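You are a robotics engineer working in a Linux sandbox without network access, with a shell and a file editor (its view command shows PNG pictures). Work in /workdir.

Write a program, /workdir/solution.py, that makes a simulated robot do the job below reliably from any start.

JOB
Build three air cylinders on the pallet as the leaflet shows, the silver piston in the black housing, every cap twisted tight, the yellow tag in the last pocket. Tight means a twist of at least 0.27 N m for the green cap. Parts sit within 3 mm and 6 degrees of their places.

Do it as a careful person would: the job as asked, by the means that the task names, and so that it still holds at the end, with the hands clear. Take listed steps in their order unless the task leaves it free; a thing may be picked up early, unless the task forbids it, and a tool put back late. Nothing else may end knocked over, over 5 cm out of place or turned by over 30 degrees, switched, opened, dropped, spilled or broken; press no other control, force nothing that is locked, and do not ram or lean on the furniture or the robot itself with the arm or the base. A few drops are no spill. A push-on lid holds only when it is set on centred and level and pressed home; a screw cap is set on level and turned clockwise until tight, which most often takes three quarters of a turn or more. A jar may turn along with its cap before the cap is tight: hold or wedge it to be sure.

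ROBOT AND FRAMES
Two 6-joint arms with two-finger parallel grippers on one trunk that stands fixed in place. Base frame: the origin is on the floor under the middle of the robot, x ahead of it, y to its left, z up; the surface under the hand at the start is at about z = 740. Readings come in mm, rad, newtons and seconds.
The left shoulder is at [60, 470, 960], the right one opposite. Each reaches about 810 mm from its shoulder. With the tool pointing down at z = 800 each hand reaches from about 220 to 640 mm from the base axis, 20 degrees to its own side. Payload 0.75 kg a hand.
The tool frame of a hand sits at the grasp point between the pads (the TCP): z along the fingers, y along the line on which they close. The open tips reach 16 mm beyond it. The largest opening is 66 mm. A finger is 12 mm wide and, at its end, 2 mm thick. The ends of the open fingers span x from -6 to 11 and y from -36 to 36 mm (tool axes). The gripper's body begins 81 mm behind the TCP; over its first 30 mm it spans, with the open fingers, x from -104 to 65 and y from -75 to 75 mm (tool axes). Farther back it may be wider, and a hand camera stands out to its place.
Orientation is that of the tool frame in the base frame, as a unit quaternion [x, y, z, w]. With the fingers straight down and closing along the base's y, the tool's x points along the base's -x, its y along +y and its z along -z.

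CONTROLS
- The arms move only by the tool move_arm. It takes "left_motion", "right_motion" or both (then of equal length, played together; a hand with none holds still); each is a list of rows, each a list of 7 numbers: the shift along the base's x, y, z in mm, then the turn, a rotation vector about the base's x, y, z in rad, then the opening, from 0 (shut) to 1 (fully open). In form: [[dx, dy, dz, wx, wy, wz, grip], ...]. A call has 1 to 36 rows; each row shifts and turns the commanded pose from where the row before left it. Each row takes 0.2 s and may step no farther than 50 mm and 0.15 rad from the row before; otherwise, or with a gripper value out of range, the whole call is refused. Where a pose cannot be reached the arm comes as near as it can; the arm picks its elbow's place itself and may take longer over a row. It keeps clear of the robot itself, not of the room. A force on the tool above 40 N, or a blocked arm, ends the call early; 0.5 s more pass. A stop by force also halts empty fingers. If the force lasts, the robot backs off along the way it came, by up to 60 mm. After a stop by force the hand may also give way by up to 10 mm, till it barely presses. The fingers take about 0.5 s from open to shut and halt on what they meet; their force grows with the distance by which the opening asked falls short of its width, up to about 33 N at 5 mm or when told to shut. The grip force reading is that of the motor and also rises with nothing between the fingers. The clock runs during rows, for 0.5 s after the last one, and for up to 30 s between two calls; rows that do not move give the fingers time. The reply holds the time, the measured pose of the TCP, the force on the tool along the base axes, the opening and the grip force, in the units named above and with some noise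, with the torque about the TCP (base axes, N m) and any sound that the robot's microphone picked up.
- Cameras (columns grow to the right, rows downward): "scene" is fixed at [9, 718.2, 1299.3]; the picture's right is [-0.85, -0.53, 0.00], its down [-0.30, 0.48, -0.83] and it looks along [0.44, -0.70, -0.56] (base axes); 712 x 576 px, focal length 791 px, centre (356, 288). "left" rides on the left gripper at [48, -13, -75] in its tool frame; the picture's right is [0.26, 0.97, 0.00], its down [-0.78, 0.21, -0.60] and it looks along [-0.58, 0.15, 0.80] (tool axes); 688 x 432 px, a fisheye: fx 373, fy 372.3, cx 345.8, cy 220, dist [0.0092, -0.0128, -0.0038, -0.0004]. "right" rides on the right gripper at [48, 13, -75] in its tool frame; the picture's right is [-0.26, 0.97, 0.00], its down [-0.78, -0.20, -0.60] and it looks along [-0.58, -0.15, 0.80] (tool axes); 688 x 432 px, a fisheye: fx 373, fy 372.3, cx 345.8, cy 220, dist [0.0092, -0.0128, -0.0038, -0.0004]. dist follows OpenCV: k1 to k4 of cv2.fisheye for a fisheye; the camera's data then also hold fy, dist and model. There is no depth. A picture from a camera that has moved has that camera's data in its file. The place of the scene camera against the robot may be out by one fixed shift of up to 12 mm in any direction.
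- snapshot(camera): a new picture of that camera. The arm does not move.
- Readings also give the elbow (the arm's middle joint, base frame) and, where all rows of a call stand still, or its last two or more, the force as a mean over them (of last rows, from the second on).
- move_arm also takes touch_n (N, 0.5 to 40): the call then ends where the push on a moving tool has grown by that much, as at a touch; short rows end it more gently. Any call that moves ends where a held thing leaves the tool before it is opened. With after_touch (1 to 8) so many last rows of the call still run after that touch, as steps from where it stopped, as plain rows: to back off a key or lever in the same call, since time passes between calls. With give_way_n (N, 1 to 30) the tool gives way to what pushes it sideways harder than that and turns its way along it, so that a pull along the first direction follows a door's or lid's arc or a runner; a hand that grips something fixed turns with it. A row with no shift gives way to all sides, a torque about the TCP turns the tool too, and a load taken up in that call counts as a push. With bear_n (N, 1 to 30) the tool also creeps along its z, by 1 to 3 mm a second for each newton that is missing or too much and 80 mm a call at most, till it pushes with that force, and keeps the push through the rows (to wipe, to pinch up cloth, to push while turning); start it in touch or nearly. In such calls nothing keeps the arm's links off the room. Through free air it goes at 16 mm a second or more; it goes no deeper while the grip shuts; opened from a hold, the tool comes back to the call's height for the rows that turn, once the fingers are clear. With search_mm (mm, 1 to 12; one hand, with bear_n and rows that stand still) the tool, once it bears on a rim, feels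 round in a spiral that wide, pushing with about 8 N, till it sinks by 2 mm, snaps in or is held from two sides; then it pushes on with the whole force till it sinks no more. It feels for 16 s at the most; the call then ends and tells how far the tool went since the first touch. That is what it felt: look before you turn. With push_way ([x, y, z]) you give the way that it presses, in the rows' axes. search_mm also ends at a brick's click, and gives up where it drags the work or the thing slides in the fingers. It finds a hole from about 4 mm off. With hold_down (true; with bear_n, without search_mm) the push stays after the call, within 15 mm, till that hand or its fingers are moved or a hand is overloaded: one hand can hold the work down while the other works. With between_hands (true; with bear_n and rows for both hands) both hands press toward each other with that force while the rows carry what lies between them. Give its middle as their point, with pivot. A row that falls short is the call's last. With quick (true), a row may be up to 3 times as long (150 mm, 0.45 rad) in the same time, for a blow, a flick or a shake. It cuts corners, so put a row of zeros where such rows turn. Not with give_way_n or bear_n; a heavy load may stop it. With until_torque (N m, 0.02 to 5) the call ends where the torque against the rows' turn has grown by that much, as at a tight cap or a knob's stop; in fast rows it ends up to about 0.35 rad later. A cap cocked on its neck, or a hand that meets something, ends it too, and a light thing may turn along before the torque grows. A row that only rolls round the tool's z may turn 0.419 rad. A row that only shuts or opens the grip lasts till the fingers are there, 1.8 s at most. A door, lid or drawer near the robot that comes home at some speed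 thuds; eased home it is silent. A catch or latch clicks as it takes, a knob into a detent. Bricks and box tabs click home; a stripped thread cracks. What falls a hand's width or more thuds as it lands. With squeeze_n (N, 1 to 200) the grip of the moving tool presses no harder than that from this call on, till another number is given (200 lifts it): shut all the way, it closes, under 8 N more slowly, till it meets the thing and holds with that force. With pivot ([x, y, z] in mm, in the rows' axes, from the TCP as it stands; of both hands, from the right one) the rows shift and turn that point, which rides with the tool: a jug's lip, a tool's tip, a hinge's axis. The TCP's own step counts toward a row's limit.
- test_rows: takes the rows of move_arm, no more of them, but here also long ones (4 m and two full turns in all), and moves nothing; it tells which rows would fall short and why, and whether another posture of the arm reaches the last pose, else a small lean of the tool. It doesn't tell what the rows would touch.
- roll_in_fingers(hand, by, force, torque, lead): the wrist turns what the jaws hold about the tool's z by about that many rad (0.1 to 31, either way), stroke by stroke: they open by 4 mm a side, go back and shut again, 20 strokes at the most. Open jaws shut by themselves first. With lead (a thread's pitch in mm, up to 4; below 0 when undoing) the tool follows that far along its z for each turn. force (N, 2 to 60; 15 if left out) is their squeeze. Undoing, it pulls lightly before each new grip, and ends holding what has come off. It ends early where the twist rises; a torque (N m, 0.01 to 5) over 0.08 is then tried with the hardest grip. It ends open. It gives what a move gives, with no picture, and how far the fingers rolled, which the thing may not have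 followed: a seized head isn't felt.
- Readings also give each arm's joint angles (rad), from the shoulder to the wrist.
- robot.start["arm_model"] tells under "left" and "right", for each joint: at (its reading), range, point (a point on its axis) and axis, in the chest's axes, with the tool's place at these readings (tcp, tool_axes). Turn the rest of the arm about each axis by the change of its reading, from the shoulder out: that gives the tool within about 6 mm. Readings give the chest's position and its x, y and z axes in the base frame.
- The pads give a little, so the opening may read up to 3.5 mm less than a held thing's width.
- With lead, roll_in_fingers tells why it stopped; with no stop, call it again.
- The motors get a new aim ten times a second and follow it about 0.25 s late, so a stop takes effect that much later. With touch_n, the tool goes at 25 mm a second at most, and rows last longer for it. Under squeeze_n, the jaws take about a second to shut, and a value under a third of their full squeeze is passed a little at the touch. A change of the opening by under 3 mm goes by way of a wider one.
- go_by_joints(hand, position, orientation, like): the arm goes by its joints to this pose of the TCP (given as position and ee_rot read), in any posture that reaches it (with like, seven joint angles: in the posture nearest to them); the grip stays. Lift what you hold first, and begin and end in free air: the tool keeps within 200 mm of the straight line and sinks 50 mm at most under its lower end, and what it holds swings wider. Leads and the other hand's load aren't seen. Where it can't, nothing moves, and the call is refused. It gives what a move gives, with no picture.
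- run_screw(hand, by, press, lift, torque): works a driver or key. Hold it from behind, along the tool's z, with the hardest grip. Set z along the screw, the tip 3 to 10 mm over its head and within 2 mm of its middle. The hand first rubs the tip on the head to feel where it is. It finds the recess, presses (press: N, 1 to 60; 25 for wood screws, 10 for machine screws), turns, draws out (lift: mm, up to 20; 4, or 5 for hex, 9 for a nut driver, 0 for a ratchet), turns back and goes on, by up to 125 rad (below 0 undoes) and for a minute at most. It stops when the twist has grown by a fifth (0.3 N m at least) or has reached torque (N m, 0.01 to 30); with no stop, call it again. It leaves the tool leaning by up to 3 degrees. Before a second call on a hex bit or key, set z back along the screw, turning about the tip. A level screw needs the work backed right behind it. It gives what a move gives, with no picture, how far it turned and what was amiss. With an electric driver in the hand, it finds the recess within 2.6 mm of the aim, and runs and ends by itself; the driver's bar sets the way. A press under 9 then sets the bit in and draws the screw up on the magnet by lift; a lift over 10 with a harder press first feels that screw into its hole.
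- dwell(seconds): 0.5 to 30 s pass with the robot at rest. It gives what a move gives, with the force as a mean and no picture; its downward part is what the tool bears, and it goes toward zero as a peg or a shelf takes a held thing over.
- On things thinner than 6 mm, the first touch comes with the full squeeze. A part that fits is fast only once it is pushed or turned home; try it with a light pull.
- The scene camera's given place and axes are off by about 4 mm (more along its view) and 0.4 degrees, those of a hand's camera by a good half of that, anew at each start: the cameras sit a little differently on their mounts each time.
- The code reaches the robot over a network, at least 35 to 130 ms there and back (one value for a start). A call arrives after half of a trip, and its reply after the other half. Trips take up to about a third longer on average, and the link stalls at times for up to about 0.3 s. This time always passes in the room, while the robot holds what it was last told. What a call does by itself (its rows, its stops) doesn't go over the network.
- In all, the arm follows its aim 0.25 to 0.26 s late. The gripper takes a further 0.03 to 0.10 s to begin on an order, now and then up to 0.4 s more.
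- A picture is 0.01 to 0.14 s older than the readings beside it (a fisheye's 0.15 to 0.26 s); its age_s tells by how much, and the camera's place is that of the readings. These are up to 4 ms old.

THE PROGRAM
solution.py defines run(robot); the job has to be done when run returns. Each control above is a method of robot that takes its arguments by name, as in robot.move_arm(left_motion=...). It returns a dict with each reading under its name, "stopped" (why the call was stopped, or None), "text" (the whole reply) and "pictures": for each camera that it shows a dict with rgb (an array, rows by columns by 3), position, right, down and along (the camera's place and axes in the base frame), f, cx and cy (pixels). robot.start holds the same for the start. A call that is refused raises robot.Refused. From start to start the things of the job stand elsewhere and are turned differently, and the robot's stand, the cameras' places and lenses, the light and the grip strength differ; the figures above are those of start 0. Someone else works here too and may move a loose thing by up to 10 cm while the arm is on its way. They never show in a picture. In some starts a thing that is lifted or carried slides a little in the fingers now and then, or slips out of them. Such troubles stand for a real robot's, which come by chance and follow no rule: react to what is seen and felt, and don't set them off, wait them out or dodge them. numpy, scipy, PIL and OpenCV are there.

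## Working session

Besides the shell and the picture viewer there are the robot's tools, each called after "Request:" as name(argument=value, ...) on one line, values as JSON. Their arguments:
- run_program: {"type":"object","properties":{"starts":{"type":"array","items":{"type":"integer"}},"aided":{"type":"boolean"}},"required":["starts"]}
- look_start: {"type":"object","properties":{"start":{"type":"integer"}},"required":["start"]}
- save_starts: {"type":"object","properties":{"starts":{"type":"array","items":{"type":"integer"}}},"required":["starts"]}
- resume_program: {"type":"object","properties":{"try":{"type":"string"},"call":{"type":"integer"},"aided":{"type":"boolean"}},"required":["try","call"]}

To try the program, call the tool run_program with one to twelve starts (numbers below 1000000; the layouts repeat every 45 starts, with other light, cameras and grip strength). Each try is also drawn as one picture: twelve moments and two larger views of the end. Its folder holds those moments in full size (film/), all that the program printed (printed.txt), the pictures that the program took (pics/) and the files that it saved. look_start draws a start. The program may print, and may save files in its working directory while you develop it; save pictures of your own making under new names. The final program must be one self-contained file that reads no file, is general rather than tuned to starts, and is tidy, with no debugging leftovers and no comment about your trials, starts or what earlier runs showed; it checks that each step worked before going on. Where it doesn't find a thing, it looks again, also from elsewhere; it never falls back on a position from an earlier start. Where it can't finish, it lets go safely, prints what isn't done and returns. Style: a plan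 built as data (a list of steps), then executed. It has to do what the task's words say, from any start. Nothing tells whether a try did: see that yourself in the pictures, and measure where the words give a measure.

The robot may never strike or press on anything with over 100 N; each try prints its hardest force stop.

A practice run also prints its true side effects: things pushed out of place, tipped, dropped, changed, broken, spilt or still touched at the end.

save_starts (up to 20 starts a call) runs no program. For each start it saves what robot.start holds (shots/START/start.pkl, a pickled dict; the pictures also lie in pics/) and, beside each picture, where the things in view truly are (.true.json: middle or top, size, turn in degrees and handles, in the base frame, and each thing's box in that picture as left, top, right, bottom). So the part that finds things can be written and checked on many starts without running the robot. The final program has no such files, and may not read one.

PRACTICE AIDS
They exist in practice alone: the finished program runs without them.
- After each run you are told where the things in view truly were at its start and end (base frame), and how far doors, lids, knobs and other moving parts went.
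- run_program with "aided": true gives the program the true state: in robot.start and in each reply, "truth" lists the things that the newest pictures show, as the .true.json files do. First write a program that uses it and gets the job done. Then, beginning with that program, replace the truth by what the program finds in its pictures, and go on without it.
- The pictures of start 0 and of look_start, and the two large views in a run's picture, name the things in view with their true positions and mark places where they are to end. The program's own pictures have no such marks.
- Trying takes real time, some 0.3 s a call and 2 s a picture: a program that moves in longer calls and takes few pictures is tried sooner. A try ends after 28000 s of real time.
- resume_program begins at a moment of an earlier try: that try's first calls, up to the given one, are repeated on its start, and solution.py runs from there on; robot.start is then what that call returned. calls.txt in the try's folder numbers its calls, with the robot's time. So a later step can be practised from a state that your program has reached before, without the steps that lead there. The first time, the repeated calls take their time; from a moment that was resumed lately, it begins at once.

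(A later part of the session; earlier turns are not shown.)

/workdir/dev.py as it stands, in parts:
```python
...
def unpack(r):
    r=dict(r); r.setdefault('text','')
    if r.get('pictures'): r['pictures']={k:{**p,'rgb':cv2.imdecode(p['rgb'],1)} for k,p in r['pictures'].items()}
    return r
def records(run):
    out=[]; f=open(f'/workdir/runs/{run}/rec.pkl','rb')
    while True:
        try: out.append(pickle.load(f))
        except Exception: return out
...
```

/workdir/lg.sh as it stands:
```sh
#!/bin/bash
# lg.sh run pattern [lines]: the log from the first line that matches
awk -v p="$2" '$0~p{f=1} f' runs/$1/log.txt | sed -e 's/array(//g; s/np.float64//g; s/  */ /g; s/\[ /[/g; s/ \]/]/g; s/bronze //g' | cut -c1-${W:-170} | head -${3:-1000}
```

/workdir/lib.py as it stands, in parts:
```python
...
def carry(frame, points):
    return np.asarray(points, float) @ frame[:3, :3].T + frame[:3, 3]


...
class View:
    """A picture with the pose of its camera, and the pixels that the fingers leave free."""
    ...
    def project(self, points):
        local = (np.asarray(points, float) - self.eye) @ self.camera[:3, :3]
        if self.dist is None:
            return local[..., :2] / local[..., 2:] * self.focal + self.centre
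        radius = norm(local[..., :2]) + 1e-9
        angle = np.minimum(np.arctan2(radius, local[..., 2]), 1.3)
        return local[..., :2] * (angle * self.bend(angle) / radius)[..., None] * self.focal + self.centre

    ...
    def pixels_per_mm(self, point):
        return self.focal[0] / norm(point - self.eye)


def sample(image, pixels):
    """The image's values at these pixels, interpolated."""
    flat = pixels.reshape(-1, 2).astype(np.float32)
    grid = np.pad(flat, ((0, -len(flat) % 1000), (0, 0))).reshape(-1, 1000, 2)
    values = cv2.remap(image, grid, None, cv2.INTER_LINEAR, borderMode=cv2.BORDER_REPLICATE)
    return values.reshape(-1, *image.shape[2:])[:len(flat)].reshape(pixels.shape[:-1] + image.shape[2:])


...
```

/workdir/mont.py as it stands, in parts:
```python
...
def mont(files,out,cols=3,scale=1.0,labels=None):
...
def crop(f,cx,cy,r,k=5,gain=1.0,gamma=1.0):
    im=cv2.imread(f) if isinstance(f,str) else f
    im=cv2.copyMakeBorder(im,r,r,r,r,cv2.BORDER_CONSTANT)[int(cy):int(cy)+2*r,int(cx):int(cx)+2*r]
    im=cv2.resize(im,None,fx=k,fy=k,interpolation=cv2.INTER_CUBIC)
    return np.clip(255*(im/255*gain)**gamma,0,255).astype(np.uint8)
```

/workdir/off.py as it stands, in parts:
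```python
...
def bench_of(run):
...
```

```bash
cd /workdir && W=200 ./lg.sh 033_start2 "fit the green cap" 150
```

```text
===== fit the green cap (back left pocket) call 288 sim 470 real 664
288 plan green cap 0.2 left [-15. 0. 60. 0.] None
 sight green cap 0.74 ([396.74, 151.36, 765.]), [0. , -1.62, 0.]), 0) green cap [395, 157, 765] y-91.0 t0
 refine 75 76 [-0.04 0.26 -0.75 0.01 0.02 -0.] [396.71 151.62 764.25]
 marks 48 1.94
 refine 73 76 [0.3 0.1 -0.1 0. 0.01 -0.] [397. 151.72 764.15]
 marks 48 1.97
296 pick error [-0.26 -1.05 0.16] opening 50.5
297 shut 38.2 [3.81 0.02 20.94]
 pocket (32, 32) 110 130 [0.45 -0.31 -0.08] [426.35 12.37 341.25]
 held green cap 54 54 [0.27 0.07 -0.26 1.31 0.38 -0.] [4.08 0.09 20.67]
 marks 76 1.97
 lined True [-0.15 0.47 -0.]
 sunk [-0.81 -0.34 -0.66] [-5.6 6.4 5.9]
304 pushed green cap depth 4.0 [0.08 -2.13 -1.5] [-1.2 0.5 8.4] tips 2.6
 pocket (42, 42) 93 115 [-0.05 -1.14 -0.06] [427.34 12.13 341.16]
 held green cap 53 55 [0.03 0.02 0.41 0.44 1.97 0.04] [4.11 0.11 21.09]
 marks 76 1.92
 lined True [-0.24 -0.34 -0.]
 sunk [0.02 -0.99 -0.67] [-2.8 3.3 4.6]
310 pushed green cap depth 4.2 [0.25 -0.99 -3.65] [3.5 -5.4 8.8] tips 0.7
316 check green cap (50, 50) 76 76 [-0.68 0.54 0.34 -0.62 0.67 0.] red housing [381, 69, 783] y-120.0 t0 | black piston [381, 68, 784] y-24.0 t0 | spring [381, 66, 786] y34.0 t0 | green cap [381, 69, 
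===== tighten the green cap (back left pocket) call 316 sim 512 real 725
316 plan cylinder 0.3 left [15. 0. 15. 0.] None
 sight cylinder 0.75 ([382.43, 64.41, 785.4]), [0. , 0.81, 0.]), 0) red housing [381, 69, 783] y-120.0 t0 | black piston [381, 68, 784] y-24.0 t0 | spring [381, 66, 786] y34.0 t0 | green cap [381, 69,
 refine 76 76 [-0.53 -0.23 0.48 -0.01 0.01 -0.] [381.9 64.18 785.88]
 refine 76 76 [-0.39 0.08 -0.96 -0.03 0.02 -0.] [381.51 64.27 784.92]
323 pick error [-0.84 1.4 -1.02] opening 53.8
324 shut 38.7 [2.87 -0.15 34.96]
 held cylinder 49 50 [-0.19 -0.47 -1.43 1.04 -0.36 -0.] [2.67 -0.63 33.53]
330 side 65 74 [-2.35 2.93 4.37 -0.31 0.02 0.]
332 side 67 74 [0.29 -0.42 0.9 -0.08 -0.17 0.]
333 side error [-0.34 -0.57 -0.08]
334 side error [-0.01 -0.07 0.85]
340 cylinder 76 76 [0.65 -0.41 1.18 -0.18 0.24 0.] red housing [341, 54, 919] y123.0 t1 | black piston [340, 55, 920] y-140.0 t1 | spring [341, 55, 922] y-81.0 t1 | green cap [340, 55, 932] y-179.0 t1
344 cylinder 76 76 [-0.17 0.26 0.32 -0.24 0.05 0.] red housing [340, 55, 919] y123.0 t1 | black piston [340, 55, 920] y-140.0 t1 | spring [341, 55, 922] y-81.0 t1 | green cap [340, 55, 932] y-179.0 t1
344 regrip error [-0.03 0.35 -0.24]
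346 h -5.7 tau -0.03 lag -0.000 pinch -0.04 helper [-0.08 -0.04 -0.11] [-4.3 5.6 0.4] [-1.2 -0.4 -0.2] 38.9 
347 h -10.4 tau 0.02 lag -0.006 pinch -0.01 helper [-0.08 0. -0.11] [-6.1 8.8 -0.2] [-0.6 0.3 -0.3] 38.9 
348 h -15.6 tau -0.01 lag -0.002 pinch -0.01 helper [-0.06 -0.03 -0.06] [1. -0.4 0.7] [-1.2 -0.2 -0.2] 38.9 
349 h -20.3 tau -0.05 lag -0.008 pinch -0.07 helper [-0.07 -0.02 -0.08] [-6.3 9.5 0.] [-0.3 -0.1 -0.7] 38.9 
 red housing [340, 55, 920] y123.0 t1 | black piston [340, 55, 921] y-140.0 t1 | spring [341, 56, 923] y-81.0 t1 | green cap [341, 55, 933] y159.0 t1
351 h -25.7 tau -0.02 lag -0.001 pinch -0.04 helper [-0.1 -0.02 -0.06] [-6.5 10. -0.3] [-0.3 0.8 0.1] 38.9 
352 h -30.3 tau 0.02 lag -0.008 pinch 0.01 helper [-0.06 0.01 -0.09] [-4.5 5. -1.] [0. 0.5 0.7] 38.9 
353 h -35.4 tau -0.00 lag -0.005 pinch -0.02 helper [-0.07 -0.03 -0.06] [-5.3 8. -1.3] [-0.2 -0.5 0.4] 38.9 
354 h -40.7 tau -0.01 lag -0.001 pinch -0.01 helper [-0.07 -0.03 -0.08] [-6.9 8.5 -0.1] [0.2 0.6 -0.7] 38.9 
 red housing [340, 55, 920] y123.0 t1 | black piston [340, 55, 921] y-140.0 t1 | spring [341, 56, 923] y-81.0 t1 | green cap [340, 55, 934] y139.0 t1
356 h -45.4 tau -0.01 lag -0.006 pinch -0.02 helper [-0.06 0. -0.06] [-7.1 10.5 -0.3] [0.1 0.3 0.3] 38.9 
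357 h -50.4 tau 0.01 lag -0.006 pinch 0.00 helper [-0.07 -0.04 -0.09] [-7.8 10.1 -0.6] [-0.7 0.3 -1.1] 38.9 
358 h -55.4 tau -0.00 lag -0.007 pinch -0.01 helper [-0.08 0. -0.05] [-6.3 10. -0.5] [-0.4 -0.7 0.] 38.9 
359 h -60.2 tau -0.03 lag -0.010 pinch -0.03 helper [-0.07 -0.03 -0.09] [-4.7 7.8 0.7] [0.4 0.6 0.] 38.9 
 red housing [340, 55, 920] y123.0 t1 | black piston [340, 55, 921] y-140.0 t1 | spring [341, 56, 923] y-81.0 t1 | green cap [341, 55, 935] y119.0 t1
361 h -65.3 tau -0.00 lag -0.007 pinch 0.00 helper [-0.04 -0.01 -0.03] [-3.7 4.6 -1.5] [1. 0. -0.5] 38.9 
362 h -70.3 tau -0.02 lag -0.007 pinch -0.01 helper [-0.04 -0.02 -0.02] [-0.6 0.8 0.5] [0.9 0. 0.4] 38.9 
363 h -75.5 tau -0.03 lag -0.002 pinch -0.03 helper [-0.02 -0.02 -0.05] [-0.6 0.3 -0.9] [0.2 -0.3 0.] 38.9 
364 h -80.6 tau 0.03 lag -0.000 pinch 0.02 helper [-0.03 -0.01 -0.04] [4.2 -6.3 1.4] [-0.4 0.2 -1.6] 38.9 
 red housing [341, 55, 920] y123.0 t1 | black piston [341, 55, 921] y-140.0 t1 | spring [342, 55, 923] y-81.0 t1 | green cap [341, 54, 935] y99.0 t0
366 h -85.2 tau -0.04 lag -0.009 pinch -0.06 helper [-0.05 0.02 -0.06] [6. -8.6 2.2] [0. -0.5 -1.2] 38.9 
367 h -90.1 tau -0.05 lag -0.010 pinch -0.07 helper [0.04 -0.05 -0.04] [4.1 -6.1 0.8] [0. 0.7 -0.9] 38.9 
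368 h -95.2 tau -0.04 lag -0.008 pinch -0.05 helper [0.02 0. -0.07] [3.6 -5.6 1.6] [0. 0.5 -0.1] 38.9 
369 h -100.1 tau -0.06 lag -0.009 pinch -0.07 helper [0. -0.04 0.02] [1.6 -3. 0.2] [1.1 -0.3 -0.6] 38.9 
 red housing [342, 54, 920] y123.0 t1 | black piston [341, 54, 921] y-140.0 t1 | spring [342, 55, 923] y-81.0 t1 | green cap [342, 54, 933] y79.0 t1
371 h -105.0 tau -0.02 lag -0.011 pinch -0.04 helper [-0.02 -0.04 -0.05] [3.2 -6. 1.7] [-0.1 -0.2 -0.6] 38.9 
372 h -110.1 tau -0.06 lag -0.008 pinch -0.10 helper [0.11 0. -0.01] [7. -10.3 4.7] [0.6 0.3 -1.] 38.9 
373 h -115.1 tau -0.03 lag -0.007 pinch -0.06 helper [0.02 -0.03 -0.03] [6.7 -9.7 2.5] [-0.3 -0.6 -0.6] 38.9 
374 h -120.0 tau -0.06 lag -0.010 pinch -0.09 helper [-0.02 -0.03 0.] [5.6 -8.2 2.2] [0.4 0.1 -0.5] 38.9 
 red housing [342, 54, 920] y123.0 t1 | black piston [341, 54, 921] y-140.0 t1 | spring [342, 55, 923] y-81.0 t1 | green cap [342, 54, 933] y59.0 t1
380 cylinder 74 76 [-0.8 0.58 0.95 0.12 -0.04 -0.] red housing [341, 54, 920] y123.0 t1 | black piston [341, 55, 921] y-140.0 t1 | spring [341, 55, 923] y-81.0 t1 | green cap [341, 55, 932] y59.0 t1
384 cylinder 75 76 [-0.15 0.13 -0.12 -0.16 0.25 0.] red housing [341, 54, 920] y123.0 t1 | black piston [340, 55, 921] y-140.0 t1 | spring [341, 55, 923] y-81.0 t1 | green cap [341, 55, 933] y59.0 t1
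384 regrip error [0.54 -0.71 0.23]
 pocket (54, 60) 43 44 [-0.09 0.13 0.2] [426.69 11.88 340.96]
 held cylinder 53 53 [-0.05 0.17 0.22 -0.46 -0.02 -0.] [4.09 -0.57 36.73]
 lined True [-0.48 0.41 -0.]
 sunk [-0.79 0.63 -3.08] [-6.9 7.8 2.9]
399 pushed cylinder depth 4.0 [0.71 -1.72 -3.31] [-3. 3.3 5.6] tips -4.2
405 check cylinder (46, 54) 75 76 [0.07 -0.71 0.46 -0.43 0.59 -0.] red housing [382, 69, 783] y-120.0 t0 | black piston [381, 69, 784] y-23.0 t0 | spring [381, 69, 786] y35.0 t0 | green cap [382, 69, 
===== fit the green cap (back right pocket) call 405 sim 619 real 945
405 plan green cap 1.7 left [15. 20. -30. 20.] None
 sight green cap 0.74 ([469.62, 148.83, 765.]), [0.81, -2.44, 0.]), 0) green cap [467, 155, 765] y-91.0 t0
 refine 73 76 [0.23 0.06 -0.56 -0.02 0.02 -0.] [469.85 148.89 764.44]
 marks 48 1.80
 refine 70 76 [-0.01 0.05 0.08 -0.04 -0. 0.] [469.84 148.94 764.52]
 marks 48 1.77
413 pick error [1.03 -0.09 0.25] opening 50.8
414 shut 38.2 [8.46 -0. 20.35]
 pocket (33, 57) 69 131 [-0.68 -0.37 0.05] [427.2 11.19 340.83]
 held green cap 53 54 [-0.2 0.13 -0.61 0.59 0.13 -0.22] [8.26 0.13 19.75]
 marks 77 1.35
 lined True [-0.08 -0.16 0.]
 sunk [0.31 -0.36 0.05] [-11.3 10.9 4.1]
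423 pushed green cap depth 2.8 [1.69 -1.88 -0.09] [5.8 -4.5 8.9] tips 2.7
 pocket None 88 151 [0.14 -1.33 0.3] [427.2 11.19 340.83]
 held green cap 53 55 [-0.59 -0.09 0.54 -0.33 -2.46 0.09] [7.67 0.04 20.29]
 marks 81 1.45
 lined True [-0.35 0.51 0.]
 sunk [0.33 -0.3 -0.03] [-8.6 7.6 5.2]
433 pushed green cap depth 3.2 [2.19 -2.37 -0.33] [3. -1.9 9.3] tips 2.8
 pocket None 67 136 [0.99 -2.15 1.44] [427.2 11.19 340.83]
 held green cap 54 55 [-0.16 0.07 0.21 -0.27 -0.8 0.08] [7.51 0.12 20.5]
 marks 78 1.38
 lined True [0.07 0.13 0.]
 sunk [0.23 0.27 -1.32] [-4.6 4.5 6.]
441 pushed green cap depth 3.4 [1.92 -1.64 -1.44] [-9.5 9.7 7.4] tips 1.9
 pocket None 60 144 [1.32 -1.53 0.39] [427.2 11.19 340.83]
 held green cap 54 55 [-0.04 0.03 0.07 0.01 -0.09 -0.] [7.46 0.15 20.57]
 marks 77 1.40
 lined True [-0.13 0.07 0.]
 sunk [-0.02 0.5 -0.24] [-3.4 4.6 5.9]
449 pushed green cap depth 3.5 [2.19 -1.31 -0.48] [-3.4 2.9 8.6] tips 3.0
 pocket None 43 154 [0.48 0.58 -0.21] [427.2 11.19 340.83]
 held green cap 53 55 [-0.04 0. 0.09 0.01 0.3 -0.] [7.42 0.15 20.67]
 marks 78 1.38
 lined True [0.11 0.08 0.]
 sunk [0.57 -0.2 0.07] [-2.9 1.4 7.4]
454 pushed green cap depth 3.5 [1.58 -1.75 -1.05] [8.8 -7.8 9.5] tips 2.4
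 pocket None 70 125 [1.19 -1.35 0.98] [427.2 11.19 340.83]
 held green cap 52 54 [0.24 0.18 0.11 0. 4.57 0.] [7.66 0.33 20.77]
 marks 77 1.30
 lined True [-0.1 -0.15 0.]
 sunk [0.01 0.73 -1.55] [-11.3 10.3 5.2]
461 pushed green cap depth 3.5 [0.94 -0.39 -1.63] [-9. 8. 7.2] tips 1.9
GAVE UP the green cap does not go in
```

```bash
cd /workdir && W=200 ./lg.sh 033_start11 "=====" 30; grep -c . runs/033_start2/log.txt; grep -E "=====|pushed" runs/033_start2/log.txt | sed 's/  */ /g' | head -40
```

```text
===== fit the red housing (back left pocket) call 31 sim 46 real 122
31 plan red housing 0.3 left [-15. 0. -165. 0.] None
 sight red housing 0.74 ([325.62, -7.38, 752.5]), [-0.81, -0.81, 0.]), 0) red housing [329, -8, 752] y13.0 t0
 refine 176 194 [0.68 0.2 -0.97 0. -0.04 -0.] [326.3 -7.18 751.53]
 refine 0 194 [0. 0. 0. 0. 0. 0.] [326.3 -7.18 751.53]
GAVE UP the red housing is no longer under the hand
285
===== fit the red housing (back left pocket) call 31 sim 46 real 119
49 pushed red housing depth 4.0 [-0.48 -0.19 -4.84] [-6.8 8.6 4.3] tips -11.7
===== fit the black housing (back right pocket) call 55 sim 112 real 180
94 pushed black housing depth 4.0 [ 0.75 -1.2 -4.79] [-8. 7.6 3.5] tips -10.3
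===== fit the silver housing (front right pocket) call 100 sim 184 real 274
114 pushed silver housing depth 4.0 [ 3.07 -3.89 0.73] [-0.9 -0.4 8.1] tips -7.3
126 pushed silver housing depth 4.0 [ 1.22 -1.49 -3.46] [-0.2 0.7 5.4] tips -9.3
===== fit the black piston (back left pocket) call 132 sim 235 real 337
147 pushed black piston depth 9.0 [ 0.37 1.05 -8.3 ] [ 1.6 -2.6 3.4] tips 2.7
===== fit the silver piston (back right pocket) call 153 sim 263 real 369
169 pushed silver piston depth 9.0 [-0.19 0.8 -8.4 ] [-1.9 1.5 2.5] tips 3.9
===== fit the black piston (front right pocket) call 175 sim 293 real 408
194 pushed black piston depth 9.0 [0.64 1.67 0.25] [-5.6 -5.1 11.3] tips 11.6
203 pushed black piston depth 9.0 [ -1.98 -1.27 -12.58] [-6.5 -6. 1.6] tips -1.5
===== fit the spring (back left pocket) call 210 sim 348 real 483
226 pushed spring depth 9.0 [ 0.04 0.2 -9.05] [-1.2 1.5 3.6] tips 0.7
===== fit the spring (back right pocket) call 232 sim 382 real 530
254 pushed spring depth 9.0 [3.66 6.08 0.87] [-3.9 -3.2 8.9] tips 10.6
260 pushed spring depth 9.0 [ 0.11 0.8 -8.95] [1.1 2.7 3.7] tips 2.1
===== fit the spring (front right pocket) call 266 sim 436 real 613
282 pushed spring depth 8.8 [ 0.68 -0.44 -7.77] [-0.8 -2.2 3. ] tips 0.5
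===== fit the green cap (back left pocket) call 288 sim 470 real 664
304 pushed green cap depth 4.0 [ 0.08 -2.13 -1.5 ] [-1.2 0.5 8.4] tips 2.6
310 pushed green cap depth 4.2 [ 0.25 -0.99 -3.65] [ 3.5 -5.4 8.8] tips 0.7
===== tighten the green cap (back left pocket) call 316 sim 512 real 725
399 pushed cylinder depth 4.0 [ 0.71 -1.72 -3.31] [-3. 3.3 5.6] tips -4.2
===== fit the green cap (back right pocket) call 405 sim 619 real 945
423 pushed green cap depth 2.8 [ 1.69 -1.88 -0.09] [ 5.8 -4.5 8.9] tips 2.7
433 pushed green cap depth 3.2 [ 2.19 -2.37 -0.33] [ 3. -1.9 9.3] tips 2.8
441 pushed green cap depth 3.4 [ 1.92 -1.64 -1.44] [-9.5 9.7 7.4] tips 1.9
449 pushed green cap depth 3.5 [ 2.19 -1.31 -0.48] [-3.4 2.9 8.6] tips 3.0
454 pushed green cap depth 3.5 [ 1.58 -1.75 -1.05] [ 8.8 -7.8 9.5] tips 2.4
461 pushed green cap depth 3.5 [ 0.94 -0.39 -1.63] [-9. 8. 7.2] tips 1.9
```

```bash
cd /workdir && sed -n 80,200p exp26.py; ls runs | grep -E "^02[4-7]"; grep -n "" runs/026_start11/log.txt | tail -70 | cut -c1-200 | sed 's/  */ /g'
```

```text
    C=pose([*T['green cap'][0]['centre'][:2],761]); cy=T['green cap'][0]['yaw']
    def capfit(v):
        f=fit_outline([v],cap_outline,C,spread(1,1,.3,.002,.002,.001),(6,4,3,2.5)); show('cap',f); C[:]=f.frame; return C[:3,3]+[0,0,6.6]
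    g=pick(L,C[:3,3]+[0,0,6.6],0,56,dh=-16,fit=capfit)
    dh=wrap(hy+60-cy+(heading_and_lean(g)[0]-L.bearing(pk()))/DEG-30,120)+30; log('yaws',hy,cy,'dh',dh)
    def both(v,held,goal):
        held,goal=refit(cap_outline,1)(v,held,goal); v.hide(carry(L.tool@held,np.r_[circle(21,4,ANY,count=12)[:,0],circle(21,8,ANY,count=12)[:,0]]),3)
        return held,shifted(housing(v),[0,0,25])
    held,goal=insert(L,inverse(g)@C,shifted(H,[0,0,25]),4.4,0,dh=dh,refit=both,press=2); truth('green','red')
    KJ=np.array([60,245,280,40,100,10.])
    def bearing_on(arm,read,point,force,moment=np.zeros(3),way=0.):
        q=arm.backward(read); f=lambda q: arm.forward(q)@pose(point)
        J=np.stack([twist_between(f(q),f(q+1e-5*e))/1e-5 for e in np.eye(6)],1); J[:3]/=1000
        return arm.aim(q+J.T@np.r_[force,moment]/KJ,way)
    def theta():
        d={t['name']:t for t in robot.truth if abs(t['centre'][2]-790)<12 or 'pallet' in t['name']}
        try: log('      THETA',wrap(d['red housing']['yaw']+60-d['green cap']['yaw']-30,120)+30,'housing',d['red housing']['centre'],d['red housing']['yaw'],d['red housing']['tilt'],'pallet',d['assembly pallet']['centre'],d['assembly pallet']['yaw'])
        except KeyError: log('      not seen',list(d))
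    release(L,52); theta(); arm=L; c=goal[:3,3]+[0,0,4]
    def set_on(dh,off=0,opening=31.5):
        nonlocal c
        point=np.array([3.6+off,0,16.55]); ax=tool_axes(arm.bearing(c)+dh*DEG,0); arm.grip=opening/66
        go(arm,shifted(arm.tool,[0,0,max(0,810+16-arm.tool[2,3])]),pose(c+[0,0,25]-ax@point,ax),rest=1); v=look(arm,False)
        f=fit_outline([v],cap_outline,pose(c-[0,0,8]),spread(3,3,.3,.002,.002,.001),(14,9,6,4,3,2.5)); show('cap',f); c=f.frame[:3,3]+[0,0,8]
        go(arm,arm.hover(pose(c-ax@point,ax),6),step=8); log('line up',arm.line_up(point,c,0.7)); lower(arm,point,c[2]); log('error',carry(arm.tool,point)-c)
        return point
    def stroke(point,N,angle,side=(0,0),moment=(0,0),torque=None):
        start=arm.read; cc=carry(start,point); B=rot_z(heading_and_lean(start)[0]); W=lambda a: (rot_z(a)@B@[*side,-N],rot_z(a)@B@[*moment,0])
        log('STROKE',N,angle,side,moment,torque)
        st=arm.send([bearing_on(arm,start,point,W(0)[0]*k,W(0)[1]*k) for k in(0.4,0.8,1)],rest=1); state(arm,'pressed')
        if not st:
            st=arm.send([bearing_on(arm,spun(start,cc,a),point,*W(a)) for a in -np.arange(4,angle+1,4)*DEG],**({'until_torque':torque} if torque else {})); state(arm,'twist'); log('   shift',carry(arm.read,point)-cc,'dq',1000*(arm.backward(arm.command)-arm.backward(arm.read)))
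            if st: log(st)
            if st and 'measured one' not in st: arm.command=bearing_on(arm,arm.read,point,*W(0))
        pass
        end=arm.read; arm.send([arm.aim(arm.backward(end))])
        return st
    p=set_on(110)
    log('N',robot.n)
    P=np.array([3.6,0,16.55])
    def capat(v,expected,s=3):
        f=fit_outline([v],cap_outline,expected,spread(s,s,1,.01,.01,.001),(14,9,6,4,3,2.5)); show('cap',f); return f.frame
    def roll(arm,angle,step=8,**k):
        q=arm.backward(arm.command); rows=[]
        n=int(np.ceil(abs(angle)/step))
        for a in np.linspace(0,angle,n+1)[1:]: rows.append(arm.command@pose([0,0,0],rot_z(a*DEG)) if 0 else arm.command@pose(P)@pose([0,0,0],rot_z(a*DEG))@pose(-P))
        return arm.send(rows,**k)
    def set_on(depth,dh,opening=48):
        nonlocal c
        ax=tool_axes(L.bearing(c)+dh*DEG,0); L.grip=opening/66
        go(L,shifted(L.tool,[0,0,max(0,810+16-L.tool[2,3])]),pose(c+[0,0,20]-ax@P,ax),rest=1); v=look(L,False)
        c=capat(v,pose(c-[0,0,8]))[:3,3]+[0,0,8]
        go(L,L.hover(pose(c-ax@P,ax),6),step=8); log('line up',L.line_up(P,c-[0,0,depth],0.7)); lower(L,P,c[2]-depth); log('error',carry(L.tool,P)-c+[0,0,depth])
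    go(L,shifted(L.tool,[0,0,15]))
    set_on(3,30); v=look(L,False); log('cap in hand',carry(inverse(L.tool),capat(v,pose(c-[0,0,8]),1)[:3,3]+[0,0,8])-P)
    L.set_opening(0); state(L,'shut'); look(L,False)
    for i in range(4): roll(L,15); state(L,'run down')
    look(L,False); theta()
    L.set_opening(48); lower(L,P,c[2]-10); L.set_opening(0); state(L,'deep'); held=inverse(L.tool)@pose(c)
    go(L,shifted(L.tool,[0,0,20]),step=10); go(L,shifted(L.tool,[0,0,90])); 
    M=np.array([350,0,905.]); ax=tool_axes(L.bearing(M)+30*DEG,0); go(L,pose(M-ax@held[:3,3],ax),rest=1); v=look(L,False); truth('red')
    top=capat(v,L.tool@held@pose([0,0,-8]),1)@pose([0,0,8]); held=inverse(L.tool)@top; log('held',held[:3,3])
    ax=tool_axes(97*DEG,90*DEG); G=np.array([3.6,0,11]); foot=lambda: carry(L.tool@held,[0,0,-29+5])
    R.grip=60/66; q0=R.backward(R.read); q1=R.backward(R.as_read(pose(foot()-ax@(G+[0,0,60]),ax))); path=list(np.linspace(q0,q1,25)[1:]); log(q0,q1,[R.forward(q)[:3,3] for q in path[::4]])
    R.drive(R.course(path),path[-1],rest=1); state(R,'arrived'); look(R,False)
    go(R,pose(foot()-ax@(G+[0,0,35]),ax),step=10,rest=1); look(R,False); robot.snapshot(camera='scene'); look(L,False)
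    go(R,pose(foot()-ax@G,ax),step=8,rest=1); look(R,False); look(L,False)
    R.set_opening(0); state(R,'holds'); state(L); look(R,False); robot.snapshot(camera='scene')
    L.set_opening(48); state(L,'open'); v=look(L,False); top=capat(v,L.tool@held@pose([0,0,-8]),2)@pose([0,0,8]); log('top in hand',carry(inverse(L.tool),top[:3,3])-P)
    c=top[:3,3]; go(L,shifted(L.tool,[0,0,14]),step=5); log('line up',L.line_up(P,c-[0,0,3],0.7)); lower(L,P,c[2]-3); v=look(L,False); top=capat(v,top@pose([0,0,-8]),2)@pose([0,0,8]); log('top in hand',carry(inverse(L.tool),top[:3,3])-P)
    L.set_opening(0); state(L,'rim')
    def yaws(): log('   yaws',[(t['name'],t['yaw'],t['tilt'],t['centre']) for t in robot.truth if t['centre'][2]>850])
    look(L,False); yaws()
    for i in range(16):
        roll(L,5,rest=1); tau=L.moment@L.read[:3,2]; log(robot.n,'h %.1f'%(heading_and_lean(L.read)[0]/DEG),'tau %.2f'%tau,'dq6 %.3f'%(L.backward(L.command)-L.backward(L.read))[5],'R M',R.moment,'F',L.force,R.force)
        if i%4==3: look(L,False); yaws()
        if abs(tau)>0.5: break
    look(L,False); yaws(); look(R,False); robot.snapshot(camera='scene')
024_start11
025_start11
026_start11
027_start0
027_start12
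027_start19
027_start2
027_start25
027_start27
027_start4
027_start5
027_start6
027_start9
63:housing [464.99 69.23 770.99] tilt 0.0 45 50
64:59 go [ 0.58 -0.25 1.01] [-0.15 0.09 -0.15]
65:line up True 0
66:61 down left tip [465.95 68.32 798.45] hl [-9.59 0.58] w 38.3 32.9 F [ 0.9 0.6 10. ] M [0.11 0.13 0.04] None
67:foot [ 0.78 -0.78 -2.18]
68: truth red housing [465.0, 68.0, 783.0] 28.0 0 [771.0, 796.0]
69: truth green cap [466.0, 68.0, 798.0] -32.0 4 [793.0, 804.0]
70:64 open left tip [465.96 68.41 798.85] hl [-9.59 0.58] w 52.3 0.0 F [-4. 4.5 -0.5] M [-0.13 -0.11 0. ] None
71:65 go [-0.99 1.25 -1.89] [0.13 0.22 0.07]
72: THETA 0.0 housing [465.0, 69.0, 783.0] 28.0 0 pallet [430.0, 10.0, 757.0] -90.0
73:68 go [-1.09 -0.07 1.27] [ 0.33 -0.02 0.2 ]
74:cap [464.78 69.75 791.99] tilt 0.0 68 70
75:70 go [-0.37 -0.17 0.05] [-0.18 -0.05 0.22]
76:line up True
77:error [ 0.79 -0.89 1.98]
78:N 71
79:72 go [-1.15 0.94 -1.69] [ 0.13 0.22 -0.02]
80:73 go [ 2.55 -0.7 5.66] [-0.39 -0.37 0.09]
81:cap [465.74 69.07 791.8 ] tilt 0.3 76 76
82:75 go [ 0.42 0.3 -1.77] [-0.09 -0.04 0.12]
83:line up True
84:error [-0.7 1.24 -2.49]
85:cap [465.25 69.46 791.58] tilt 0.1 71 76
86:cap in hand [-0.39 -0.76 -5.28]
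87:78 shut left tip [465.63 69.96 794.25] hl [-14.55 -0.28] w 38.6 32.4 F [-1. 1.3 0.5] M [-0.2 -0.07 0.04] None
88:80 run down left tip [465.18 70.56 794.18] hl [-29.28 -0.6 ] w 38.6 33.1 F [-11.3 11.3 1.3] M [-0.14 -0.2 0.02] None
89:81 run down left tip [465.52 70.26 794.26] hl [-44.4 -0.37] w 38.6 32.8 F [-5.5 6.2 2. ] M [-0.12 -0.22 0.03] None
90:82 run down left tip [465.55 69.54 794.25] hl [-59.07 -0.38] w 38.6 33.2 F [-4.8 4.2 3.3] M [-0.12 -0.19 0.01] None
91:83 run down left tip [465.51 69.62 794.13] hl [-74.2 -0.22] w 38.6 33.1 F [ 0.1 -1.2 4.1] M [-0.09 -0.17 0.07] None
92: THETA 0.0 housing [466.0, 69.0, 783.0] -31.0 0 pallet [430.0, 10.0, 757.0] -90.0
93:87 deep left tip [465.23 69.74 791.42] hl [-74.61 -0.21] w 38.7 33.0 F [ 3.5 -4.2 5.1] M [0.15 0.12 0.03] None
94:88 go [-1.87 1.82 -2.39] [ 0.3 0.21 -0.02]
95:89 go [-0.42 -0.09 4.69] [-0.15 -0.17 0.01]
96:90 go [ 1.01 -1.93 -3.56] [-0.04 0.18 -0.23]
97:cap [350.71 -2.03 893.64] tilt 0.2 50 51
98:held [2.46 0.13 7.43]
99:[ 0.61 0.07 1.98 -0.06 0.89 0.08] [ 0.57 0.73 1.94 1.91 1.38 -2.63] [array([ 371.38, -250.42, 910.35]), array([ 329.57, -216.09, 879.09]), array([ 297.05, -176.72, 865.74]), array([ 281.
100:92 arrived right tip [358.14 -56.52 876.79] hl [96.97 89.68] w 60.0 0.0 F [-4.3 -2.7 4.6] M [-0.28 -0.05 0. ] None
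101:94 go [0.59 0.66 0.13] [-0.11 -0.29 -0.04]
102:98 go [ 0.52 -0.75 0.42] [-0.21 -0.04 -0.1 ]
103:101 holds right tip [350.2 2.66 878.7 ] hl [96.97 89.86] w 38.9 33.1 F [-5.5 -5.3 5.6] M [-0.26 -0.1 -0.03] None
104:101 left tip [350.89 -1.42 893.87] hl [-28.44 0.01] w 38.7 33.1 F [ 3.3 -3.9 -0.6] M [ 0.07 -0.02 -0.07] None
105:104 open left tip [350.08 -1.81 893.96] hl [-28.55 0. ] w 47.6 0.2 F [ 4.4 -4.3 -1.5] M [-0.14 0.04 0. ] None
106:cap [351.2 -1.62 893.61] tilt 0.7 65 70
107:top in hand [-1.45 0.76 -8.2 ]
108:106 go [-0.23 0.85 -3.08] [ 0.28 0.17 -0.02]
109:line up True
110:cap [351.68 -0.94 893.79] tilt 0.8 72 76
111:top in hand [-0.15 0.63 0.69]
112:111 rim left tip [351.65 -0.65 898.29] hl [-28.56 -0.36] w 38.7 32.8 F [-0.6 1.3 0.9] M [-0.01 0.02 -0.03] None
113: yaws [('red housing', 15.0, 0, [352.0, -1.0, 885.0]), ('green cap', -45.0, 0, [352.0, -1.0, 898.0]), ('leaflet', -95.0, 0, [740.0, 48.0, 873.0])]
114:113 h -32.0 tau -0.28 dq6 -0.027 R M [-0.04 -0.03 -0.12] F [-7.7 11.9 0. ] [-2.3 -1.8 2. ]
115:114 h -36.7 tau -0.31 dq6 -0.032 R M [ 0.04 -0.01 -0.16] F [-4.8 7.9 1.1] [-1.3 -2.9 1.8]
116:115 h -41.0 tau -0.43 dq6 -0.044 R M [ 0.04 -0.06 -0.25] F [-3.3 4.5 0.9] [-2.1 -0.5 2.4]
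117:116 h -46.7 tau -0.28 dq6 -0.033 R M [ 0.24 0.06 -0.21] F [ 4.1 -6.9 4.8] [-1.9 -2.4 0.8]
118: yaws [('red housing', 14.0, 0, [354.0, -2.0, 885.0]), ('green cap', -62.0, 0, [354.0, -2.0, 898.0]), ('leaflet', -95.0, 0, [740.0, 48.0, 873.0])]
119:118 h -51.4 tau -0.33 dq6 -0.037 R M [-0.07 -0.08 -0.25] F [-7. 13.4 0.3] [-2.3 -2. 3.1]
120:119 h -55.9 tau -0.35 dq6 -0.045 R M [-0.01 -0.03 -0.25] F [-5.5 9.1 -0.6] [-2.9 -1.3 1.7]
121:120 h -61.3 tau -0.27 dq6 -0.038 R M [ 0.18 0.02 -0.2 ] F [ 5.5 -8.3 4.4] [-1.3 -1.2 1. ]
122:121 h -66.2 tau -0.31 dq6 -0.040 R M [ 0.17 0.03 -0.28] F [ 6.6 -9.5 5.9] [-1.8 -1.8 0.7]
123: yaws [('red housing', 14.0, 0, [355.0, -2.0, 885.0]), ('green cap', -79.0, 0, [355.0, -2.0, 897.0])]
124:123 h -70.5 tau -0.48 dq6 -0.052 R M [ 0.2 0.01 -0.34] F [ 5.9 -9.5 5.6] [-1.2 -2.2 1. ]
125:124 h -75.9 tau -0.38 dq6 -0.044 R M [-0.14 -0.02 -0.39] F [-6.7 11. 0.3] [-0.5 -1.2 1.3]
126:125 h -81.4 tau -0.30 dq6 -0.036 R M [-0.07 0.01 -0.36] F [-2.4 5.9 0.3] [-1.3 -1.3 1.7]
127:126 h -85.8 tau -0.40 dq6 -0.047 R M [ 0.07 0.05 -0.34] F [ 4.7 -7.7 3.3] [-1.2 -0.8 1.2]
128: yaws [('red housing', 14.0, 0, [354.0, -2.0, 884.0]), ('green cap', -98.0, 0, [354.0, -2.0, 897.0])]
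129:128 h -91.0 tau -0.37 dq6 -0.043 R M [ 0.02 0.03 -0.35] F [ 1.7 -2.8 3.5] [-2.1 -0.5 1.7]
130:129 h -95.4 tau -0.44 dq6 -0.052 R M [ 0.03 0.03 -0.39] F [ 0.7 -3.5 1.9] [-1.7 -1.3 1.7]
131:130 h -99.8 tau -0.58 dq6 -0.064 R M [-0.08 -0.05 -0.48] F [ 8.1 -13.2 2.8] [-0.8 -0.1 1.3]
132: yaws [('red housing', 14.0, 0, [355.0, -2.0, 882.0]), ('green cap', -109.0, 0, [355.0, -2.0, 895.0])]
```

```bash
cd /workdir && ls v | grep -iv pkl | head -100; ls runs | head -60 | tr '\n' ' '
```

```text
a.png
b.png
c.png
o0
o0.txt
o1
o1.txt
prof
004_start0 005_start11 005_start56 006_start11 007_start11 008_start0 008_start11 008_start56 009_start0 009_start11 010_start11 011_start11 012_start11 013_start101 013_start11 013_start146 013_start56 014_start101 014_start11 014_start146 014_start191 014_start236 014_start56 015_start101 015_start11 015_start56 016_start101 016_start11 016_start146 016_start191 016_start236 016_start56 017_start101 017_start11 017_start146 017_start191 017_start236 017_start56 018_start11 019_start11 020_start11 021_start11 022_start11 023_start11 024_start11 025_start11 026_start11 027_start0 027_start12 027_start19 027_start2 027_start25 027_start27 027_start4 027_start5 027_start6 027_start9 028_start1 028_start10 028_start16 
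```

```bash
cd /workdir && cat mont.py | head -30; cat > t4.py <<'E'
from off import *
b,V,T=bench_of('028_start4')
best=None
ims=[]
for v in V[:14]:
    g=np.stack(np.meshgrid(np.arange(-260,260,0.4),np.arange(297,0,-0.4)),-1); P=carry(b.leaflet,np.dstack([g,0*g[...,0]]))
    px=v.project(P); im=sample(v.rgb,px); ok=(px[...,0]>0)&(px[...,0]<688)&(px[...,1]>0)&(px[...,1]<432)
    ims.append((ok.mean()*v.pixels_per_mm(b.leaflet[:3,3]),im*ok[...,None]))
ims.sort(key=lambda x:-x[0]); cv2.imwrite('v/a.png',ims[0][1][...,::-1])
E
python t4.py; ls runs/004_start0/pics | head -30
```

```text
import sys,cv2,numpy as np
def mont(files,out,cols=3,scale=1.0,labels=None):
    ims=[]
    for i,f in enumerate(files):
        im=cv2.imread(f) if isinstance(f,str) else f.copy()
        if scale!=1: im=cv2.resize(im,None,fx=scale,fy=scale,interpolation=cv2.INTER_AREA if scale<1 else cv2.INTER_CUBIC)
        if labels: cv2.putText(im,str(labels[i]),(5,18),0,0.6,(0,255,255),2)
        ims.append(im)
    h=max(i.shape[0] for i in ims); w=max(i.shape[1] for i in ims)
    rows=(len(ims)+cols-1)//cols
    M=np.zeros((rows*h,cols*w,3),np.uint8)
    for i,im in enumerate(ims):
        M[i//cols*h:i//cols*h+im.shape[0],i%cols*w:i%cols*w+im.shape[1]]=im
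    cv2.imwrite(out,M)
def crop(f,cx,cy,r,k=5,gain=1.0,gamma=1.0):
    im=cv2.imread(f) if isinstance(f,str) else f
    im=cv2.copyMakeBorder(im,r,r,r,r,cv2.BORDER_CONSTANT)[int(cy):int(cy)+2*r,int(cx):int(cx)+2*r]
    im=cv2.resize(im,None,fx=k,fy=k,interpolation=cv2.INTER_CUBIC)
    return np.clip(255*(im/255*gain)**gamma,0,255).astype(np.uint8)
000_left.json
000_left.png
000_right.json
000_right.png
000_scene.json
000_scene.png
003_left.json
003_left.png
006_left.json
006_left.png
008_left.json
008_left.png
010_left.json
010_left.png
012_left.json
012_left.png
015_left.json
015_left.png
017_left.json
017_left.png
019_left.json
019_left.png
021_left.json
021_left.png
024_left.json
024_left.png
026_left.json
026_left.png
028_left.json
028_left.png
```

View /workdir/v/a.png

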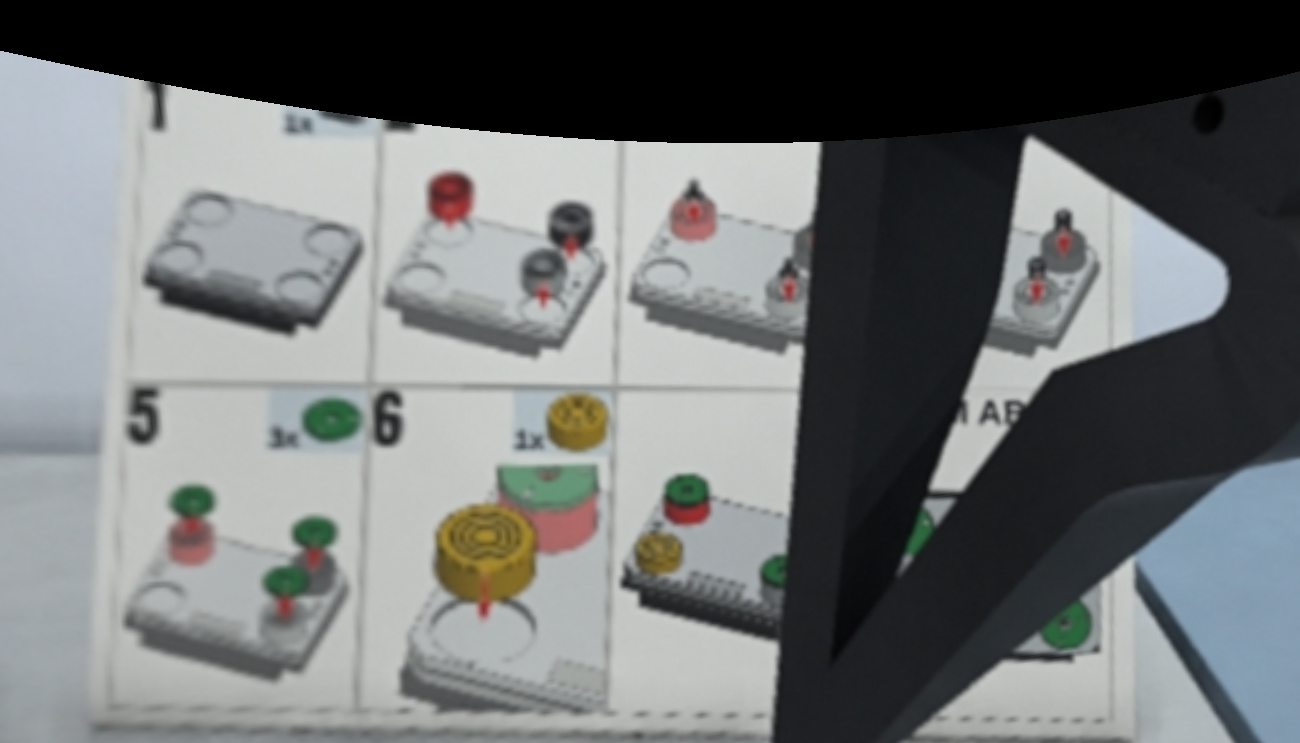

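```bash
cd /workdir && cat > t4.py <<'E'
from off import *
b,V,T=bench_of('028_start4')
R=dev.records('028_start4'); st=dev.unpack(R[0][2])
out=[]
for cam in('scene','left','right'):
    v=View(st['pictures'][cam])
    g=np.stack(np.meshgrid(np.arange(-230,230,0.4),np.arange(297,150,-0.4)),-1); P=carry(b.leaflet,np.dstack([g,0*g[...,0]]))
    out.append(sample(v.rgb,v.project(P))[...,::-1])
mont(out,'v/a.png',1)
E
python t4.py; ls runs/033_start2/pics | tail -60 | tr '\n' ' '; cat runs/033_start2/printed.txt; tail -5 runs/033_start2/calls.txt; ls runs/033_start2
```

```text
329_left.json 329_left.png 331_left.json 331_left.png 339_left.json 339_left.png 345_left.json 345_left.png 355_left.json 355_left.png 357_left.json 357_left.png 359_left.json 359_left.png 367_left.json 367_left.png 370_right.json 370_right.png 372_right.json 372_right.png 381_left.json 381_left.png 385_left.json 385_left.png 391_left.json 391_left.png 396_left.json 396_left.png 401_left.json 401_left.png 406_left.json 406_left.png 411_left.json 411_left.png 416_left.json 416_left.png 422_left.json 422_left.png 426_left.json 426_left.png 433_left.json 433_left.png 448_left.json 448_left.png 450_left.json 450_left.png 452_left.json 452_left.png 460_left.json 460_left.png 469_left.json 469_left.png 479_left.json 479_left.png 488_left.json 488_left.png 496_left.json 496_left.png 501_left.json 501_left.png not done: the green cap does not go in
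457 701.0 s move_arm
458 702.8 s move_arm
459 704.5 s move_arm
460 706.3 s move_arm
461 707.5 s move_arm
calls.txt
film
film.png
kept.pkl
log.txt
pics
printed.txt
rec.pkl
solution.py
```

View /workdir/v/a.png

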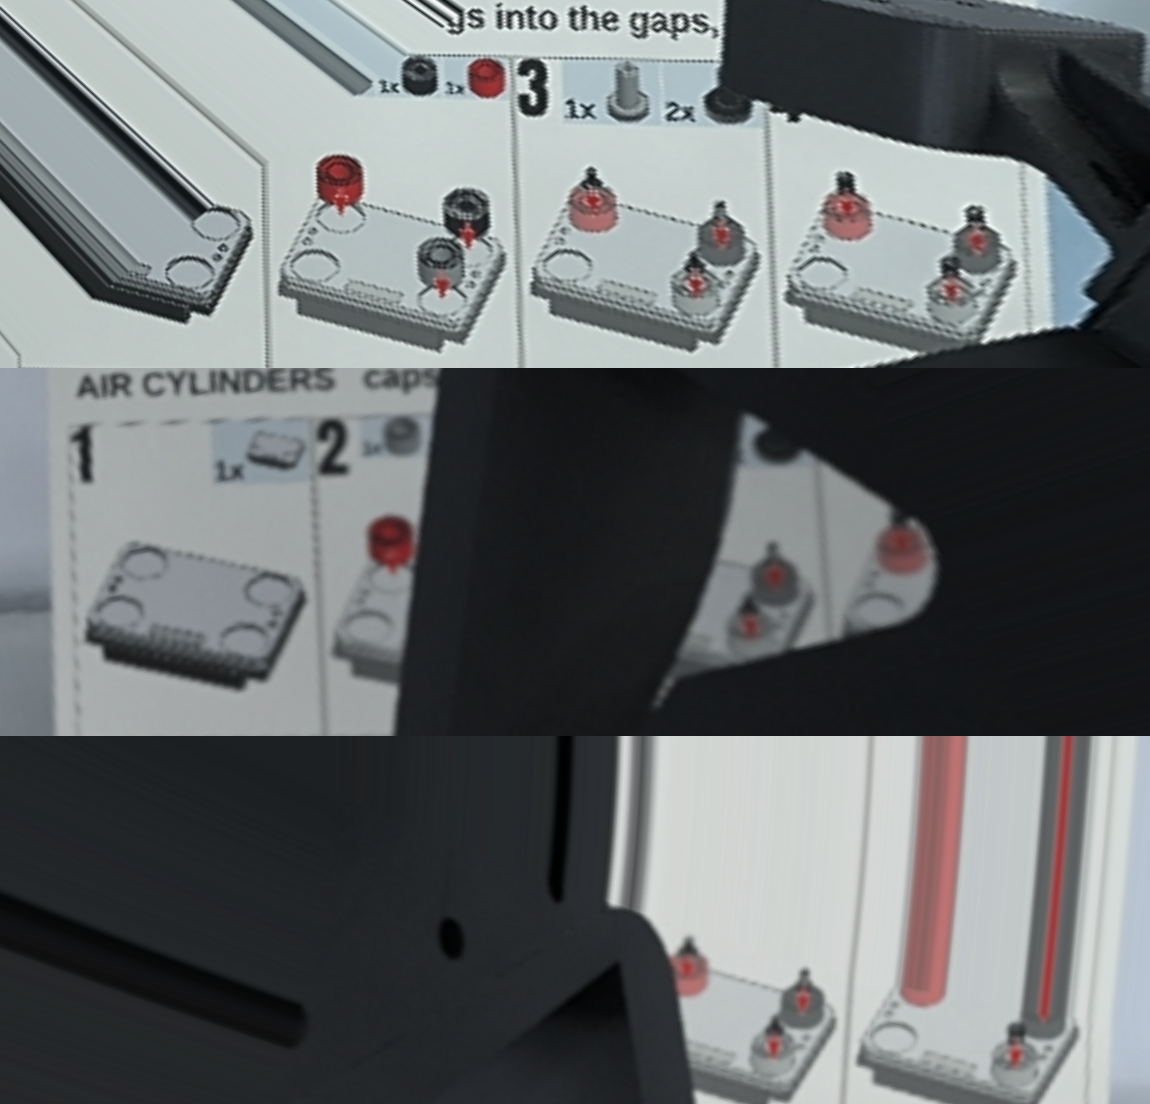

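```bash
cd /workdir && cat > t4.py <<'E'
from rp import *
R=dev.records('033_start2')
for n,(name,k,r) in enumerate(R):
    if 300<n<406 and r.get('truth') and name=='snapshot':
        T={t['name']:t for t in r['truth'] if t['name'] in('green cap','red housing','bronze spring','black piston') and abs(t['centre'][0]-360)<30 and abs(t['centre'][1]-60)<20}
        print(n,[(k[:3],t['foot_top_z'],t['yaw'],t['tilt']) for k,t in T.items()])
print([t for t in R[344][2]['truth'] if 'cap' in t['name']])
for n in range(300,400):
    if 'text' in R[n][2]: print(n,R[n][2]['text'][:300])
mont([crop('runs/033_start2/pics/%s.png'%n,350,260,110,3) for n in('372_right','385_left','396_left','401_left','406_left','416_left')],'v/a.png',3)
E
python t4.py
```

```text
306 [('red', [771.0, 796.0], -122.0, 0), ('bla', [774.0, 795.0], -26.0, 0), ('bro', [778.0, 795.0], 27.0, 0), ('gre', [837.0, 847.0], -64.0, 3)]
316 [('red', [771.0, 796.0], -120.0, 0), ('bla', [774.0, 795.0], -24.0, 0), ('bro', [778.0, 795.0], 34.0, 0), ('gre', [792.0, 800.0], -63.0, 0)]
318 [('red', [771.0, 796.0], -120.0, 0), ('bla', [774.0, 795.0], -24.0, 0), ('bro', [778.0, 795.0], 34.0, 0), ('gre', [792.0, 800.0], -63.0, 0)]
320 [('red', [771.0, 796.0], -120.0, 0), ('bla', [774.0, 795.0], -24.0, 0), ('bro', [778.0, 795.0], 34.0, 0), ('gre', [792.0, 800.0], -63.0, 0)]
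327 [('red', [902.0, 928.0], 124.0, 1), ('bla', [905.0, 926.0], -140.0, 1), ('bro', [909.0, 926.0], -81.0, 1), ('gre', [923.0, 932.0], -179.0, 1)]
330 [('red', [904.0, 930.0], 124.0, 1), ('bla', [907.0, 928.0], -140.0, 1), ('bro', [911.0, 929.0], -81.0, 1), ('gre', [925.0, 934.0], -179.0, 1)]
332 [('red', [904.0, 930.0], 124.0, 1), ('bla', [908.0, 929.0], -140.0, 1), ('bro', [912.0, 929.0], -81.0, 1), ('gre', [926.0, 935.0], -179.0, 1)]
340 [('red', [906.0, 932.0], 123.0, 1), ('bla', [909.0, 931.0], -140.0, 1), ('bro', [913.0, 931.0], -81.0, 1), ('gre', [928.0, 936.0], -179.0, 1)]
344 [('red', [907.0, 932.0], 123.0, 1), ('bla', [910.0, 931.0], -140.0, 1), ('bro', [914.0, 931.0], -81.0, 1), ('gre', [928.0, 937.0], -179.0, 1)]
350 [('red', [907.0, 933.0], 123.0, 1), ('bla', [910.0, 931.0], -140.0, 1), ('bro', [914.0, 931.0], -81.0, 1), ('gre', [929.0, 938.0], 159.0, 1)]
355 [('red', [907.0, 933.0], 123.0, 1), ('bla', [910.0, 931.0], -140.0, 1), ('bro', [914.0, 932.0], -81.0, 1), ('gre', [929.0, 938.0], 139.0, 1)]
360 [('red', [907.0, 933.0], 123.0, 1), ('bla', [910.0, 932.0], -140.0, 1), ('bro', [914.0, 932.0], -81.0, 1), ('gre', [930.0, 939.0], 119.0, 1)]
365 [('red', [907.0, 933.0], 123.0, 1), ('bla', [911.0, 932.0], -140.0, 1), ('bro', [915.0, 932.0], -81.0, 1), ('gre', [930.0, 939.0], 99.0, 0)]
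370 [('red', [907.0, 933.0], 123.0, 1), ('bla', [910.0, 932.0], -140.0, 1), ('bro', [914.0, 932.0], -81.0, 1), ('gre', [929.0, 937.0], 79.0, 1)]
375 [('red', [907.0, 933.0], 123.0, 1), ('bla', [910.0, 931.0], -140.0, 1), ('bro', [914.0, 931.0], -81.0, 1), ('gre', [928.0, 937.0], 59.0, 1)]
380 [('red', [907.0, 933.0], 123.0, 1), ('bla', [910.0, 931.0], -140.0, 1), ('bro', [914.0, 931.0], -81.0, 1), ('gre', [928.0, 937.0], 59.0, 1)]
384 [('red', [907.0, 933.0], 123.0, 1), ('bla', [910.0, 931.0], -140.0, 1), ('bro', [914.0, 931.0], -81.0, 1), ('gre', [928.0, 937.0], 59.0, 1)]
391 [('bro', [818.0, 836.0], 35.0, 1)]
405 [('red', [771.0, 796.0], -120.0, 0), ('bla', [774.0, 795.0], -23.0, 0), ('bro', [778.0, 795.0], 35.0, 0), ('gre', [792.0, 800.0], 176.0, 0)]
[{'name': 'green cap', 'centre': [323.0, 158.0, 765.0], 'size': [40.0, 40.0, 8.0], 'yaw': -91.0, 'tilt': 0, 'foot_top_z': [761.0, 769.0]}, {'name': 'green cap', 'centre': [340.0, 55.0, 932.0], 'size': [40.0, 40.0, 8.0], 'yaw': -179.0, 'tilt': 1, 'foot_top_z': [928.0, 937.0]}, {'name': 'green cap', 'centre': [467.0, 155.0, 765.0], 'size': [40.0, 40.0, 8.0], 'yaw': -91.0, 'tilt': 0, 'foot_top_z': [761.0, 769.0]}, {'name': 'cap holder', 'centre': [395.0, 157.0, 752.0], 'size': [56.0, 200.0, 25.0], 'yaw': -91.0, 'tilt': 0, 'foot_top_z': [740.0, 765.0]}]
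```

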